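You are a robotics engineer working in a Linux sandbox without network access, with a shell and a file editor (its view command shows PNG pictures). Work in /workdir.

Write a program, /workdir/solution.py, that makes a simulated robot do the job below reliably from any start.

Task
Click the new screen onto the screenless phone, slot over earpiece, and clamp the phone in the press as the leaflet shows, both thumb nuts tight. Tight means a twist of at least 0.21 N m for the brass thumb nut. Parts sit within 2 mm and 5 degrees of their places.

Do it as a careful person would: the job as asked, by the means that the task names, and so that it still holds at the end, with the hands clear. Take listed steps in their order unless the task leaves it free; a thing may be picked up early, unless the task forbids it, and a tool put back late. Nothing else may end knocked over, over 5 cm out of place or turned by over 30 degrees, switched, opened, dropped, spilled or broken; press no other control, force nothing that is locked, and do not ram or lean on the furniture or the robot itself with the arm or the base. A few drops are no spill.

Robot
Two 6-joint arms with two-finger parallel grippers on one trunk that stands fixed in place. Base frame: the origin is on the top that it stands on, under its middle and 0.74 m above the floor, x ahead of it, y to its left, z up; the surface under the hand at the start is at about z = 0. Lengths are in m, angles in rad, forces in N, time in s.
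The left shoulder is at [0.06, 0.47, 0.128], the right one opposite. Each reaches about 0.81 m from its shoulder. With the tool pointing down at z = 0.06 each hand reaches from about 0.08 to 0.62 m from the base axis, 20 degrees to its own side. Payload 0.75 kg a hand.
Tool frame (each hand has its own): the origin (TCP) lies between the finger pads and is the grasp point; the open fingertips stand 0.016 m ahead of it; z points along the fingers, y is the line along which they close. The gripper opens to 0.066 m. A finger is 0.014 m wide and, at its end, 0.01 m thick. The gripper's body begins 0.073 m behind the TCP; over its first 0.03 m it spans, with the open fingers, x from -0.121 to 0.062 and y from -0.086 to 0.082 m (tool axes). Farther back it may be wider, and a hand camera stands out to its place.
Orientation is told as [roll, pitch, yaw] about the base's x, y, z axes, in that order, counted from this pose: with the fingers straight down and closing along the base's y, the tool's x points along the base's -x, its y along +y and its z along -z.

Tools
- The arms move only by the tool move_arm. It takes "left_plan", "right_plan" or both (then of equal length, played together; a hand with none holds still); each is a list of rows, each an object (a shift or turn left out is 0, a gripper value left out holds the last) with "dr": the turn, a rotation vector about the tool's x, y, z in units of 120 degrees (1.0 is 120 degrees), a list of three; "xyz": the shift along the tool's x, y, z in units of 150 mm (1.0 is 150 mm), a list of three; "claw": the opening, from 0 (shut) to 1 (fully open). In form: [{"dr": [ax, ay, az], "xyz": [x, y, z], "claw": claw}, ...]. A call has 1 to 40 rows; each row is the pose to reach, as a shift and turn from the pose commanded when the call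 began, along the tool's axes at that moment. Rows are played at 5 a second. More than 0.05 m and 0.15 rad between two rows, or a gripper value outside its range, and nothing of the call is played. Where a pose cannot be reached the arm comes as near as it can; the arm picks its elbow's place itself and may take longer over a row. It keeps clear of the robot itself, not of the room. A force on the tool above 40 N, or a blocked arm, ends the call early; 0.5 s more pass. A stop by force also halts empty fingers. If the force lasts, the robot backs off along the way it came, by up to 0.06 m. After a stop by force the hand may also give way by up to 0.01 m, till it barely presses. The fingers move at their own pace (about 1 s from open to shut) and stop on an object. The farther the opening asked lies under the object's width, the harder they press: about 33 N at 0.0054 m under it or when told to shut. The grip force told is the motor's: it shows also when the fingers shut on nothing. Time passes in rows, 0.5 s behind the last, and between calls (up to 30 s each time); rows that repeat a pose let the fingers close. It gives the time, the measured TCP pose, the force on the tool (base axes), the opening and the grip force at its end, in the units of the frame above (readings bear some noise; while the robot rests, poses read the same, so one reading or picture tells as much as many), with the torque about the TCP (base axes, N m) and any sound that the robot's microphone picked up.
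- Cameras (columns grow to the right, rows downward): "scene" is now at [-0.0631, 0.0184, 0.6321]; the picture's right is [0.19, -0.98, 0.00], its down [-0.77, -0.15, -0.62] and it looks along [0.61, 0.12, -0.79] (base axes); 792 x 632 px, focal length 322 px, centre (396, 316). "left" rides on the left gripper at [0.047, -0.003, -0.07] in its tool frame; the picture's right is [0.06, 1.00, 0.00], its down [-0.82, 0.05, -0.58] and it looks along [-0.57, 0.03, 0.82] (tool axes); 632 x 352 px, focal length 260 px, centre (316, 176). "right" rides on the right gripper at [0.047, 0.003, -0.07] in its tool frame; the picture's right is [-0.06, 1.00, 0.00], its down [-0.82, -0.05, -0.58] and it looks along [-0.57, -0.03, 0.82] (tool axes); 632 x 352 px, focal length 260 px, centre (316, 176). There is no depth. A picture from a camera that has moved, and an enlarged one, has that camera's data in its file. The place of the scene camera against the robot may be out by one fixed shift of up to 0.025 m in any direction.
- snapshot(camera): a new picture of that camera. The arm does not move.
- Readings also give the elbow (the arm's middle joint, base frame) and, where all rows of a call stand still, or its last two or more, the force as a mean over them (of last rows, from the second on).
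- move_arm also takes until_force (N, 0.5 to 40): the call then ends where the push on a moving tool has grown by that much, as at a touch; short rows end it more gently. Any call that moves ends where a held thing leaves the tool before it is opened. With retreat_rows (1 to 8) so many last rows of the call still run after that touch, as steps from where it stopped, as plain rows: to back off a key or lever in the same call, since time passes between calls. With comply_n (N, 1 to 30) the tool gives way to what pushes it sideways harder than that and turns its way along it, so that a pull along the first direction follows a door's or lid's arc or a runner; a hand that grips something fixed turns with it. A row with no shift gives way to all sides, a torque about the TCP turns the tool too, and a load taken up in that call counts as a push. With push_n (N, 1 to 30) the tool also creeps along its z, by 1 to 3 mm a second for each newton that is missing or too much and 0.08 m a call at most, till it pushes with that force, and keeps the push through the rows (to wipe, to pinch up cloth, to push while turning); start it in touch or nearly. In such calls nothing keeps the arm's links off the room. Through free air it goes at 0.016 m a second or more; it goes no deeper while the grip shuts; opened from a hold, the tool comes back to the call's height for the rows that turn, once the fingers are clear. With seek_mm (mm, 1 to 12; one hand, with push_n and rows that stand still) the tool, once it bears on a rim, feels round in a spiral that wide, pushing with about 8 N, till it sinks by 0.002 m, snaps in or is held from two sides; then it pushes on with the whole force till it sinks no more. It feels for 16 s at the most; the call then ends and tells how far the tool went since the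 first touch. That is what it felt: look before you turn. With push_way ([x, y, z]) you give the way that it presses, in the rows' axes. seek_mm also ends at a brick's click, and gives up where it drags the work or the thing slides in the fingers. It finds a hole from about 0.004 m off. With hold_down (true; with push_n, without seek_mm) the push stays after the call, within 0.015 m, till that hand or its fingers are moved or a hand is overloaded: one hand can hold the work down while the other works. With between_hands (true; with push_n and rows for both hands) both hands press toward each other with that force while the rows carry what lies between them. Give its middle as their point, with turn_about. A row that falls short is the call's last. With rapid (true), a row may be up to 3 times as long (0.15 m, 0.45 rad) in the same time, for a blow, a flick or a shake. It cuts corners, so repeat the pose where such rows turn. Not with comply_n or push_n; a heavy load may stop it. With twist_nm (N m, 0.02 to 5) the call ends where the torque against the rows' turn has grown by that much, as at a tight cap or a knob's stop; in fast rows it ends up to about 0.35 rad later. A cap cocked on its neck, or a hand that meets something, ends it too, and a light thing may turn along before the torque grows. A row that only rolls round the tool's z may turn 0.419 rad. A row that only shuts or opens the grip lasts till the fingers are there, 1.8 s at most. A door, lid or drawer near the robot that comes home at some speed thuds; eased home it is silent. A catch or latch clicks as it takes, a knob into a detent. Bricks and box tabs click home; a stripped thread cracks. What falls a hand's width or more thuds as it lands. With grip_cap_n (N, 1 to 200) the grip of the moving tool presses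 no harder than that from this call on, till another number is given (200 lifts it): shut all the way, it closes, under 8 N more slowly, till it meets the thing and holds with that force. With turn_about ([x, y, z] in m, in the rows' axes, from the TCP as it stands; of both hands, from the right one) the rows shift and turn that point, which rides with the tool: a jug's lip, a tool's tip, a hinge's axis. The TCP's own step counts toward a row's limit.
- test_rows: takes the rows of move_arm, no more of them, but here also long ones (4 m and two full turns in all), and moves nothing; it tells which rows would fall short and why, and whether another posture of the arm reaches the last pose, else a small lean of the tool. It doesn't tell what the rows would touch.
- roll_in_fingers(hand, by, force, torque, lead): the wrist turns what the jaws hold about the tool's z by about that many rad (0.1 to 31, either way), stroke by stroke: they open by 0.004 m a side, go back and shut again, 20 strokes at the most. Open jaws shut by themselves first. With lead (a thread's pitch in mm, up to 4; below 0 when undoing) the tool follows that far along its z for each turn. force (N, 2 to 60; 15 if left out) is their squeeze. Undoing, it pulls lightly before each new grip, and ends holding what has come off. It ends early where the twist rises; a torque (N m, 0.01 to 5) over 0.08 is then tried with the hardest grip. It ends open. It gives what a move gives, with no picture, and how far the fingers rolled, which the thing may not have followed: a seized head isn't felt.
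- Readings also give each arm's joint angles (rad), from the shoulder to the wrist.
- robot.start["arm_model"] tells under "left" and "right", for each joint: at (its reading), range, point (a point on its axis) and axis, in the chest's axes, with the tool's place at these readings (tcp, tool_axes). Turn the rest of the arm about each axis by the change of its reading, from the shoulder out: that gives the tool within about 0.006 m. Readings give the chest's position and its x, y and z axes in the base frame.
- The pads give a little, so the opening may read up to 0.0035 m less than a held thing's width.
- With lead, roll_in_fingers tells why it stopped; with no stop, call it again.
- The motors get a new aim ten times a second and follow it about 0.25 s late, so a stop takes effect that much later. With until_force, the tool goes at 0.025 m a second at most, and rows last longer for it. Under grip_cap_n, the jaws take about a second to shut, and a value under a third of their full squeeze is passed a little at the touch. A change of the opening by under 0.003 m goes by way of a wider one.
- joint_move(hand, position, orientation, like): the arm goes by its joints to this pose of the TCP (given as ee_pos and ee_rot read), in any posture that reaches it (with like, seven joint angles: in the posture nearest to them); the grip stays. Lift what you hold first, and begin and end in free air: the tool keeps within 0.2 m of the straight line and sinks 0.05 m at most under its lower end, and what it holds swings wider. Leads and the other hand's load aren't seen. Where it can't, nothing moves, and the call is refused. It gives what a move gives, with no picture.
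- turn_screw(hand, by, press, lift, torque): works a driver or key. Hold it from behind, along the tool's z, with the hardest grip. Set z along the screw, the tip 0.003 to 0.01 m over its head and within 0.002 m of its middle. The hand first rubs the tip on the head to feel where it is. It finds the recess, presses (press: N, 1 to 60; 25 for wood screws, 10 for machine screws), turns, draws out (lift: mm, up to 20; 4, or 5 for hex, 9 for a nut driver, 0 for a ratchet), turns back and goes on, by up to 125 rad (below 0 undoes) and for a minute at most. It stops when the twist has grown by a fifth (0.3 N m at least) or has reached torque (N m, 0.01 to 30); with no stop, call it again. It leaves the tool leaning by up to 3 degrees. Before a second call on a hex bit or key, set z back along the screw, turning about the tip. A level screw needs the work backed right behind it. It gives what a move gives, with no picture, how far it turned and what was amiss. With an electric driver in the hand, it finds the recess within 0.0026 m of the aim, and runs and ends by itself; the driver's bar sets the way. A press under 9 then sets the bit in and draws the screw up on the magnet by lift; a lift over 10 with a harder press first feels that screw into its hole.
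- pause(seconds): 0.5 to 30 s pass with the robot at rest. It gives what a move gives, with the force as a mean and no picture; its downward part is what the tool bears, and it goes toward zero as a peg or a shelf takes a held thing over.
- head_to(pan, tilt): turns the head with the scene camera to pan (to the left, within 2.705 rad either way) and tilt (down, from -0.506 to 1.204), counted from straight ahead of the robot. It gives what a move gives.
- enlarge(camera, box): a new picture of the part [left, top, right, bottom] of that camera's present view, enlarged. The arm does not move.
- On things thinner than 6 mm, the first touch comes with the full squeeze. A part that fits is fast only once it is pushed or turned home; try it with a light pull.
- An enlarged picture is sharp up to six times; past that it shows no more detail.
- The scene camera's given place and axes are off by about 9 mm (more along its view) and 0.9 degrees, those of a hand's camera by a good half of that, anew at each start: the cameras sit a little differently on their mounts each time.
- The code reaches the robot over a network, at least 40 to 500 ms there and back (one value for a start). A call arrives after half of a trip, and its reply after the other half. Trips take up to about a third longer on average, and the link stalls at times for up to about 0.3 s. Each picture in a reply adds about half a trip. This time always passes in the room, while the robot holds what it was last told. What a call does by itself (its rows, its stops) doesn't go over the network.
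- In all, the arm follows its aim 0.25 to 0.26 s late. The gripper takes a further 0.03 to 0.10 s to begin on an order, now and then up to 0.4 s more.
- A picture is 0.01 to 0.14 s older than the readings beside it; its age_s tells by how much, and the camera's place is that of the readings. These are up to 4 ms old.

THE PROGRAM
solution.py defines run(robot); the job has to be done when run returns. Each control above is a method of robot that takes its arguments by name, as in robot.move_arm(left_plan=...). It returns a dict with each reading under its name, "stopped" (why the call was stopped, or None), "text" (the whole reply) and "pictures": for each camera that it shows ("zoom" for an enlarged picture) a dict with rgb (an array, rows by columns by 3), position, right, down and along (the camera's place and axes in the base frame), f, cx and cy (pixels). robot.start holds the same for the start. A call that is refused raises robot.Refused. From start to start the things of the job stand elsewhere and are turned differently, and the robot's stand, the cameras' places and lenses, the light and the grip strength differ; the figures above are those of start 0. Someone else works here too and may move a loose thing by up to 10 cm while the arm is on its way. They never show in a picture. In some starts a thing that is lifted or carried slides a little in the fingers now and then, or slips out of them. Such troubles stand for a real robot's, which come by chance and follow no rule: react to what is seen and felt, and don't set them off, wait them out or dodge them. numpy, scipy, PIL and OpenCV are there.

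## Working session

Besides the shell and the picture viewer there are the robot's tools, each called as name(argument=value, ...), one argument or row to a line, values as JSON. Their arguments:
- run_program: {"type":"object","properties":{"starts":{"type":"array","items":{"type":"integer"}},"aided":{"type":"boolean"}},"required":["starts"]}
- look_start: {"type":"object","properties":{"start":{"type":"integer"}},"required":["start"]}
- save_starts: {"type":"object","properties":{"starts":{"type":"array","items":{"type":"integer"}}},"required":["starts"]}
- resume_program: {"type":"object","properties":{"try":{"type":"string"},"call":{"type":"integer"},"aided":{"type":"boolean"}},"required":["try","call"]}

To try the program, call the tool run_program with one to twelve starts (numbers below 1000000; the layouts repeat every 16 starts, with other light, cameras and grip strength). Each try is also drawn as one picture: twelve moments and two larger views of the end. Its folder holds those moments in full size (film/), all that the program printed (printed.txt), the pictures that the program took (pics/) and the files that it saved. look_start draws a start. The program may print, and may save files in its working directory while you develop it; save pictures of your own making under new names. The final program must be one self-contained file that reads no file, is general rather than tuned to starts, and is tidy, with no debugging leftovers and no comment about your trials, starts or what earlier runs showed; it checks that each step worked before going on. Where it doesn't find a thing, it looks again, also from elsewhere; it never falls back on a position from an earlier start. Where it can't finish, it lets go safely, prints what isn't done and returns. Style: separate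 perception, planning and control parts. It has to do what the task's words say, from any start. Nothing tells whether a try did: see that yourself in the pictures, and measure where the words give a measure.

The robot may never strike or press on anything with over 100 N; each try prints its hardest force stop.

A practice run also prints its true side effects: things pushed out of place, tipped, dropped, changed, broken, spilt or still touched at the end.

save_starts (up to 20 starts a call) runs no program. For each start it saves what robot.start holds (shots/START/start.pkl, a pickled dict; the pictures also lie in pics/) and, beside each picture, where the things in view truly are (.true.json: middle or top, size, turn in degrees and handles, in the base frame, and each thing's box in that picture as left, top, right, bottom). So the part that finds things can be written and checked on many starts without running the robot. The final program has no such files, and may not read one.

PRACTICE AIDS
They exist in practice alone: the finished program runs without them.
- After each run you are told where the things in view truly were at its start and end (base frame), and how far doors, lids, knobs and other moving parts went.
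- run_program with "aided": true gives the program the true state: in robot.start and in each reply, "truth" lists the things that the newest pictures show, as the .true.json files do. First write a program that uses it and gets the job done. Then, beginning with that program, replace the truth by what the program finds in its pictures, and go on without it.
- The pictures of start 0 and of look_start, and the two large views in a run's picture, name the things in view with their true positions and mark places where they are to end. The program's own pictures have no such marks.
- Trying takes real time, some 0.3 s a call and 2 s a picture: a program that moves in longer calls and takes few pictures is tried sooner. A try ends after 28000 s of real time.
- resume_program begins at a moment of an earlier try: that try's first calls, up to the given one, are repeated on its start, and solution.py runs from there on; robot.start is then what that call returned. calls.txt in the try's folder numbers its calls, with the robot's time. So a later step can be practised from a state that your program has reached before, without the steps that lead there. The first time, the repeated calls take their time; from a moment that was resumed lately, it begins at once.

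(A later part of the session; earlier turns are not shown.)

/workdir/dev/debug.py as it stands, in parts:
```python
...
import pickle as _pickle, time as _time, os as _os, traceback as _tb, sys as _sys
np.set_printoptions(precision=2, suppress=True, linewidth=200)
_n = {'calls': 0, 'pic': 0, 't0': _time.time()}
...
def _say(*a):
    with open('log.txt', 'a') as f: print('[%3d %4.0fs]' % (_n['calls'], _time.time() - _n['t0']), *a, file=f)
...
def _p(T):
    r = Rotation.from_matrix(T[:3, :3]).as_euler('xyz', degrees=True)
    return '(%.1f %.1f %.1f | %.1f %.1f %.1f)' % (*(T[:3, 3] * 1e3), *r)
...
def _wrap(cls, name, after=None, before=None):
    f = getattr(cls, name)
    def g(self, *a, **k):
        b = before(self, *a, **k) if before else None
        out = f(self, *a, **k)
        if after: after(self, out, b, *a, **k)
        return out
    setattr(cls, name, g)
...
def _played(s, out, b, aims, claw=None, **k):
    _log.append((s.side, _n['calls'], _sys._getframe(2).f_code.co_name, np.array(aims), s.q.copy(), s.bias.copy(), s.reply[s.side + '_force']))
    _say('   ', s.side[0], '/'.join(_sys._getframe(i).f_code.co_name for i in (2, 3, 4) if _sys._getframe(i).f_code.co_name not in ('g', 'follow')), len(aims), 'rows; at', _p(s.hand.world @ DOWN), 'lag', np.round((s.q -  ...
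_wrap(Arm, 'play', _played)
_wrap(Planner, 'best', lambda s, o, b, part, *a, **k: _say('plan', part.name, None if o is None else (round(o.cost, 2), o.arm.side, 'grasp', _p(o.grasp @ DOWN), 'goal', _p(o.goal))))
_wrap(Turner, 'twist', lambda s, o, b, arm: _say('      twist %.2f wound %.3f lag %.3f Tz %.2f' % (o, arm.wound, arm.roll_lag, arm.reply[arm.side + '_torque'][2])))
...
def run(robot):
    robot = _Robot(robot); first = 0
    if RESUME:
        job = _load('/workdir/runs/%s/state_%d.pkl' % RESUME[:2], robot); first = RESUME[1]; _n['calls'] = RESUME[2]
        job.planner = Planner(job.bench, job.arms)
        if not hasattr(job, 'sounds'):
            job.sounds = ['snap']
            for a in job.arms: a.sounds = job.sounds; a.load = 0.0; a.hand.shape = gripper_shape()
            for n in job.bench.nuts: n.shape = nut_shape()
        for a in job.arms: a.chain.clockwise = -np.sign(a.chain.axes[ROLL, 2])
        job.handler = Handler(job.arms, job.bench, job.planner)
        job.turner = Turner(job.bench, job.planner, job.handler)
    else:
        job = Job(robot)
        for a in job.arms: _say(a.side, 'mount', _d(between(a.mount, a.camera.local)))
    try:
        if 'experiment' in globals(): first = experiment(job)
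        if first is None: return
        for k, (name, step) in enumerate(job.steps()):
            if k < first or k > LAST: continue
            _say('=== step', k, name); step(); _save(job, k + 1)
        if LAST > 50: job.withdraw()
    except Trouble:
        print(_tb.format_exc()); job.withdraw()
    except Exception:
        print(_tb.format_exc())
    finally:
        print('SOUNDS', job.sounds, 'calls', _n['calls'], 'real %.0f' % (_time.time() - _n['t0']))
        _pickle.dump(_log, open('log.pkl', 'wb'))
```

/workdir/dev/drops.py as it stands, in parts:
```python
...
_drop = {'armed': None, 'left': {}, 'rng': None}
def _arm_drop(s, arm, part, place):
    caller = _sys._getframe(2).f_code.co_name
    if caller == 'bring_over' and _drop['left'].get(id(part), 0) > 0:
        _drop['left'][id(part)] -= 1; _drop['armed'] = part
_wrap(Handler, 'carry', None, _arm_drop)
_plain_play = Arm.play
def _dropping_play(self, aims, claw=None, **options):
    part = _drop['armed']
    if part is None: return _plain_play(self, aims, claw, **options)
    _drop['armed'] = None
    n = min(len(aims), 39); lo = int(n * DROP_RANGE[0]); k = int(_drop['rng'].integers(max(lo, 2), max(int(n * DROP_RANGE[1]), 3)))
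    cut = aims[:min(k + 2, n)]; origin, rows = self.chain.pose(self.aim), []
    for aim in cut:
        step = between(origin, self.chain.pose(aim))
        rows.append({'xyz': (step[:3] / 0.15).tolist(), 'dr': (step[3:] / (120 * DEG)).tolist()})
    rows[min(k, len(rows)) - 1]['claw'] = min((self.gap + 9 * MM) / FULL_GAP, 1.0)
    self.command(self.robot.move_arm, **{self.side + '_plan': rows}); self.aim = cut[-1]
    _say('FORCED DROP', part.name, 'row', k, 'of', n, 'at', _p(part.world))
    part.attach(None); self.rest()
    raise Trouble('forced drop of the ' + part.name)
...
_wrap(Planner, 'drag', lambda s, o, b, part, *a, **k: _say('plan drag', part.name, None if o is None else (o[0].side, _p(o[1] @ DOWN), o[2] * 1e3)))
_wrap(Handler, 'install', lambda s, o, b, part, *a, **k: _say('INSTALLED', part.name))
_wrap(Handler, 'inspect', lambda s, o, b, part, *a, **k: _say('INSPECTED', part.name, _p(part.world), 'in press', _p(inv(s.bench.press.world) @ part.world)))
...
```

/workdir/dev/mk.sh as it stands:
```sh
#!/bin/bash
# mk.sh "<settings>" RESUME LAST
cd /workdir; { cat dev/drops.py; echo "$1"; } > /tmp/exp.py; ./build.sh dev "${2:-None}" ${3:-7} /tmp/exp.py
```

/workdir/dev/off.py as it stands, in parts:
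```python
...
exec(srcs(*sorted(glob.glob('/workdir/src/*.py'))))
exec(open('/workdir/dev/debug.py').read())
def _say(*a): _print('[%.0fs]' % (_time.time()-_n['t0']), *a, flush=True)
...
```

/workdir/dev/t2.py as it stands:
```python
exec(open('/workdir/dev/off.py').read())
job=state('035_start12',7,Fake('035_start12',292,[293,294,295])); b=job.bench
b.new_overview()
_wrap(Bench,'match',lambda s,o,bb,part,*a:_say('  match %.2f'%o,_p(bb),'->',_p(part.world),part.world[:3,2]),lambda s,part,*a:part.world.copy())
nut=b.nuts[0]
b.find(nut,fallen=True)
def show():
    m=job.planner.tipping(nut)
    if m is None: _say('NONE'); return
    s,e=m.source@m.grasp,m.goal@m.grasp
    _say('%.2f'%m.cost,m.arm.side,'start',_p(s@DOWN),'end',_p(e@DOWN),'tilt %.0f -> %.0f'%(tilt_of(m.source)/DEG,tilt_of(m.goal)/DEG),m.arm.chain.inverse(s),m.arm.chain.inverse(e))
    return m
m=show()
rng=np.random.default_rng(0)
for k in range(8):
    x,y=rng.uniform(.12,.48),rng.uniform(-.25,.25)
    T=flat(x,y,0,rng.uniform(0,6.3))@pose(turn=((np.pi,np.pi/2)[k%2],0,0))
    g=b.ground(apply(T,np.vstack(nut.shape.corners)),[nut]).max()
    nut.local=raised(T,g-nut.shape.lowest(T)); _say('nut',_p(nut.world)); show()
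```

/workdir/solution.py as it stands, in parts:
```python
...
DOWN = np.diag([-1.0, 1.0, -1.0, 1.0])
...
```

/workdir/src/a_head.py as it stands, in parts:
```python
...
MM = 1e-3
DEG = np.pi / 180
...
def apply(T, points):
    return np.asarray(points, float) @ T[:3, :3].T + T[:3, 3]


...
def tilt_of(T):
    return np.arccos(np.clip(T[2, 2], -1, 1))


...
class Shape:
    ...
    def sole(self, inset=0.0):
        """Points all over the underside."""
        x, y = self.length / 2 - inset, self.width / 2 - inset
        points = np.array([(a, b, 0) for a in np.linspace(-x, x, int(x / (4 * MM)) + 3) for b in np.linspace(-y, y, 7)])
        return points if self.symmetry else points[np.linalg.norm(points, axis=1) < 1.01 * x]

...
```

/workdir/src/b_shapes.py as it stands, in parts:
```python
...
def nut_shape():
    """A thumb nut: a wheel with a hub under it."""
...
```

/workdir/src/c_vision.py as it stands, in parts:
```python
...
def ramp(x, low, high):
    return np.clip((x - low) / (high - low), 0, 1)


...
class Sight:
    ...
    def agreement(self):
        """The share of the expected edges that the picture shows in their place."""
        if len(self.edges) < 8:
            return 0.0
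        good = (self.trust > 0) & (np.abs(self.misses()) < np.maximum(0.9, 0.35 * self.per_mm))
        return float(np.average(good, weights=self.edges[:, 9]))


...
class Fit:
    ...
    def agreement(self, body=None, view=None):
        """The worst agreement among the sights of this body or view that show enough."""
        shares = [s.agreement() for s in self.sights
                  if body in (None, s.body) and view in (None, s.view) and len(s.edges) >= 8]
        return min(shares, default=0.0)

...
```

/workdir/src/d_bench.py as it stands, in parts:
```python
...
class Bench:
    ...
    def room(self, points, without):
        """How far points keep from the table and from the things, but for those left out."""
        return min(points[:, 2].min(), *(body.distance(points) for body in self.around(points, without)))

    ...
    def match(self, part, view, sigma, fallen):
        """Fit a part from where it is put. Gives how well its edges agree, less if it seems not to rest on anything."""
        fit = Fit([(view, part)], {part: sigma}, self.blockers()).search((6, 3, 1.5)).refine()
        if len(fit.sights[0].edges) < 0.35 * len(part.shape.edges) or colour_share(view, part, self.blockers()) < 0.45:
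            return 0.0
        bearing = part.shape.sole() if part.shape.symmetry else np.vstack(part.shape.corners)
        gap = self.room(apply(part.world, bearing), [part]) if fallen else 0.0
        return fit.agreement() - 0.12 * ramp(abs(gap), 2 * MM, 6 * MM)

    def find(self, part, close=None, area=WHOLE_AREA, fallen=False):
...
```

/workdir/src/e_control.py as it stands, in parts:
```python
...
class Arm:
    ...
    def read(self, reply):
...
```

```bash
cd /workdir; python3 - <<'E'
def sub(path, old, new):
    s=open(path).read(); assert s.count(old)==1, (path, old[:60], s.count(old)); open(path,'w').write(s.replace(old,new))
sub('src/d_bench.py', """        bearing = part.shape.sole() if part.shape.symmetry else np.vstack(part.shape.corners)
        gap = self.room(apply(part.world, bearing), [part]) if fallen else 0.0
        return fit.agreement() - 0.12 * ramp(abs(gap), 2 * MM, 6 * MM)
""", """        bearing, doubt = (part.shape.sole(), 2 * MM) if part.shape.symmetry else (np.vstack(part.shape.corners), 7 * MM)
        gap = self.room(apply(part.world, bearing), [part]) if fallen else 0.0
        return fit.agreement() - 0.12 * ramp(abs(gap), doubt, doubt + 4 * MM)
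""")
s=open('dev/drops.py').read()
s=s.replace("def _arm_drop(s, arm, part, place):","def _arm_drop(s, arm, part, *places):")
s=s.replace("""        _drop['left'][id(part)] -= 1; _drop['armed'] = part
""","""        _drop['left'][id(part)] -= 1
        _drop['late' if _drop['rng'].random() < LATE else 'armed'] = part
def _late_drop(s, out, b, arm, part, wide=False):
    if wide and _drop.get('late') is part: _drop['armed'], _drop['late'], _drop['range'] = part, None, (0.2, 0.8)
_wrap(Handler, 'look_at_held', _late_drop)
""")
s=s.replace("n = min(len(aims), 39); lo = int(n * DROP_RANGE[0]); k = int(_drop['rng'].integers(max(lo, 2), max(int(n * DROP_RANGE[1]), 3)))",
"span = _drop.pop('range', DROP_RANGE); n = min(len(aims), 39); lo = int(n * span[0]); k = int(_drop['rng'].integers(max(lo, 2), max(int(n * span[1]), 3)))")
s=s.replace("_wrap(Handler, 'install'","""_wrap(Planner, 'tipping', lambda s, o, b, part: _say('plan tip', None if o is None else ('%.1f' % o.cost, o.arm.side, _p(o.source @ o.grasp @ DOWN), _p(o.goal @ o.grasp @ DOWN), 'tilt %.0f -> %.0f' % (tilt_of(o.source) / DEG, tilt_of(o.goal) / DEG))))
_wrap(Handler, 'install'""")
open('dev/drops.py','w').write(s)
s=open('dev/debug.py').read()
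s=s.replace("round(o.cost, 2)","'%.2f' % o.cost").replace("if not hasattr(job, 'sounds'):","for n in job.bench.nuts: n.shape = nut_shape()\n        if not hasattr(job, 'sounds'):")
s=s.replace("np.set_printoptions(","import warnings as _w; _w.simplefilter('ignore', UserWarning)\nnp.set_printoptions(")
s=s.replace("not in ('g', 'follow')","not in ('g', 'follow', '_dropping_play')").replace("for i in (2, 3, 4) if","for i in (2, 3, 4, 5) if")
open('dev/debug.py','w').write(s)
E
python3 dev/t2.py 2>&1 | grep -v "match 0.[0-6]" | head -6
dev/mk.sh "DROPS = dict(mould=1, phone=1, screen=1, pad=1, plate=1, nut=1); SEED = 2; DROP_RANGE = (0.3, 1.0); LATE = 0.5; SKIP_RUN = True"
```

```text
[1s]   match 0.80 (350.5 86.5 2.0 | 0.0 0.0 0.0) -> (357.6 86.9 -2.5 | -0.1 0.8 -0.0) [0.01 0.   1.  ]
[1s]   match 0.77 (350.5 86.5 2.0 | 0.0 0.0 0.0) -> (356.0 86.6 -0.4 | -0.3 1.4 -0.0) [0.02 0.01 1.  ]
[6s]   match 0.91 (353.6 87.1 16.6 | 180.0 0.0 0.0) -> (355.1 86.4 22.1 | -179.4 -0.2 -0.0) [ 0.    0.01 -1.  ]
[6s] find nut True (355.1 86.4 22.1 | -179.4 -0.2 -0.0) f.nut:0.91/102
[11s] 9.71 right start (356.3 80.9 24.5 | -0.0 -46.0 102.0) end (123.1 -70.3 22.8 | 0.0 36.0 72.0) tilt 179 -> 99 [ 0.9   0.79  1.24  0.92  0.77 -1.46] [1.38 0.75 1.25 0.07 1.77 0.11]
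[11s] nut (349.3 -115.1 19.6 | 180.0 0.0 14.8)
2420 solution.py
```

run_program(
  starts=[9,10],
)

```text
start 9: the program ran to its end; ended at 1812 s after 1015 calls; force stops 0; side effects: none; picture: runs/036_start9/film.png
truly, at the start (base frame, m): green phone mould middle [0.208, 0.275, 0.014], turned 35.0 degrees; screenless pink phone middle [0.2, -0.3, 0.018], turned -102.0 degrees; black press pad middle [0.367, 0.248, 0.018], turned -97.0 degrees; red pressure plate middle [0.449, 0.239, 0.019], turned -97.0 degrees; new white screen middle [0.284, -0.318, 0.015], turned -102.0 degrees; brass thumb nut middle [0.194, -0.404, 0.012], turned 74.0 degrees; brass thumb nut middle [0.225, -0.118, 0.008], turned 58.0 degrees; grey press mat middle [0.365, 0.248, 0.007], turned -97.0 degrees; grey screen mat middle [0.271, -0.338, 0.007], turned -102.0 degrees; screen press leaflet middle [0.641, 0.045, 0.133], turned -83.0 degrees
truly, at the end (base frame, m): green phone mould middle [0.321, -0.041, 0.02], turned -90.0 degrees; screenless pink phone middle [0.321, -0.041, 0.026], turned -90.0 degrees; black press pad middle [0.32, -0.04, 0.033], turned -90.0 degrees; red pressure plate middle [0.32, -0.04, 0.042], turned -90.0 degrees; brass thumb nut middle [0.32, -0.124, 0.063], turned -14.0 degrees; brass thumb nut middle [0.32, 0.044, 0.063], turned -165.0 degrees; grey screen mat middle [0.271, -0.338, 0.007], turned -102.0 degrees; grey press mat middle [0.365, 0.248, 0.007], turned -97.0 degrees; screen press leaflet middle [0.641, 0.045, 0.133], turned -83.0 degrees
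Trying again: forced drop of the mould.
Trying again: forced drop of the phone.
Trying again: forced drop of the screen.
Trying again: the fingers missed the screen.
Trying again: the right arm was stopped in row 4 (right hand): the held thing left the tool.
Trying again: the screen is not to be seen in the hand.
Trying again: the fingers missed the screen.
Trying again: the right arm was stopped in row 4 (right hand): the held thing left the tool.
Trying again: the right arm was stopped in row 10 (right hand): the held thing left the tool.
Trying again: forced drop of the pad.
Trying again: forced drop of the plate.
Trying again: forced drop of the nut.
Trying again: the nut does not line up.
Trying again: the fingers find no room beside the nut.
Trying again: the fingers find no room beside the nut.
Trying again: the fingers find no room beside the nut.
Trying again: the right arm was out of reach.
Trying again: forced drop of the nut.
Trying again: the nut does not go in.
Trying again: the nut does not go in.
SOUNDS ['snap', 'pop'] calls 1015 real 3101

start 10: the program ran to its end; ended at 752 s after 416 calls; force stops 0; side effects: none; picture: runs/036_start10/film.png
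truly, at the start (base frame, m): green phone mould middle [0.255, 0.185, 0.016], turned 4.0 degrees; screenless pink phone middle [0.169, -0.178, 0.018], turned -111.0 degrees; black press pad middle [0.347, 0.371, 0.018], turned -100.0 degrees; red pressure plate middle [0.428, 0.358, 0.019], turned -100.0 degrees; new white screen middle [0.249, -0.209, 0.015], turned -111.0 degrees; brass thumb nut middle [0.415, 0.117, 0.008], turned -27.0 degrees; brass thumb nut middle [0.426, -0.16, 0.008], turned 171.0 degrees; grey press mat middle [0.345, 0.372, 0.007], turned -100.0 degrees; grey screen mat middle [0.234, -0.227, 0.007], turned -111.0 degrees; screen press leaflet middle [0.632, 0.032, 0.133], turned -94.0 degrees
truly, at the end (base frame, m): green phone mould middle [0.32, 0.059, 0.02], turned -90.0 degrees; screenless pink phone middle [0.32, 0.059, 0.026], turned -91.0 degrees; black press pad middle [0.319, 0.06, 0.034], turned -90.0 degrees; red pressure plate middle [0.32, 0.059, 0.043], turned -90.0 degrees; new white screen middle [0.32, 0.059, 0.029], turned -91.0 degrees; brass thumb nut middle [0.32, -0.024, 0.063], turned -135.0 degrees; brass thumb nut middle [0.32, 0.144, 0.063], turned -36.0 degrees; grey press mat middle [0.345, 0.372, 0.007], turned -100.0 degrees; screen press leaflet middle [0.632, 0.032, 0.133], turned -94.0 degrees; grey screen mat middle [0.234, -0.227, 0.007], turned -111.0 degrees
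Trying again: forced drop of the mould.
Trying again: forced drop of the phone.
Trying again: forced drop of the screen.
Trying again: the fingers find no room beside the screen.
Trying again: the fingers find no room beside the screen.
Trying again: forced drop of the pad.
Trying again: forced drop of the plate.
Trying again: forced drop of the nut.
Trying again: the nut is not where it was.
Trying again: forced drop of the nut.
SOUNDS ['snap'] calls 416 real 1245
```

```bash
cd /workdir; ls; wc -l src/*.py; cat dev/brief.sh; ls runs | tail -8
```

```text
build.sh
dev
pics
runs
shots
solution.py
src
src_029
src_031
src_035
start0
   224 src/a_head.py
   168 src/b_shapes.py
   372 src/c_vision.py
   307 src/d_bench.py
   347 src/e_control.py
   255 src/f_plan.py
   564 src/g_job.py
  2237 total
#!/bin/bash
# brief.sh run_folder : the main events of a try
grep -E "=== step|Trying|While|Stopped|Trouble|heard|stopped: [a-z]|TURN|SOUNDS| False |plan |Error|FORCED|INSTALLED|INSPECTED|find " runs/$1/log.txt | cut -c1-${2:-170}
032_start6
033_start6
034_start12
034_start7
035_start12
035_start7
036_start10
036_start9
```

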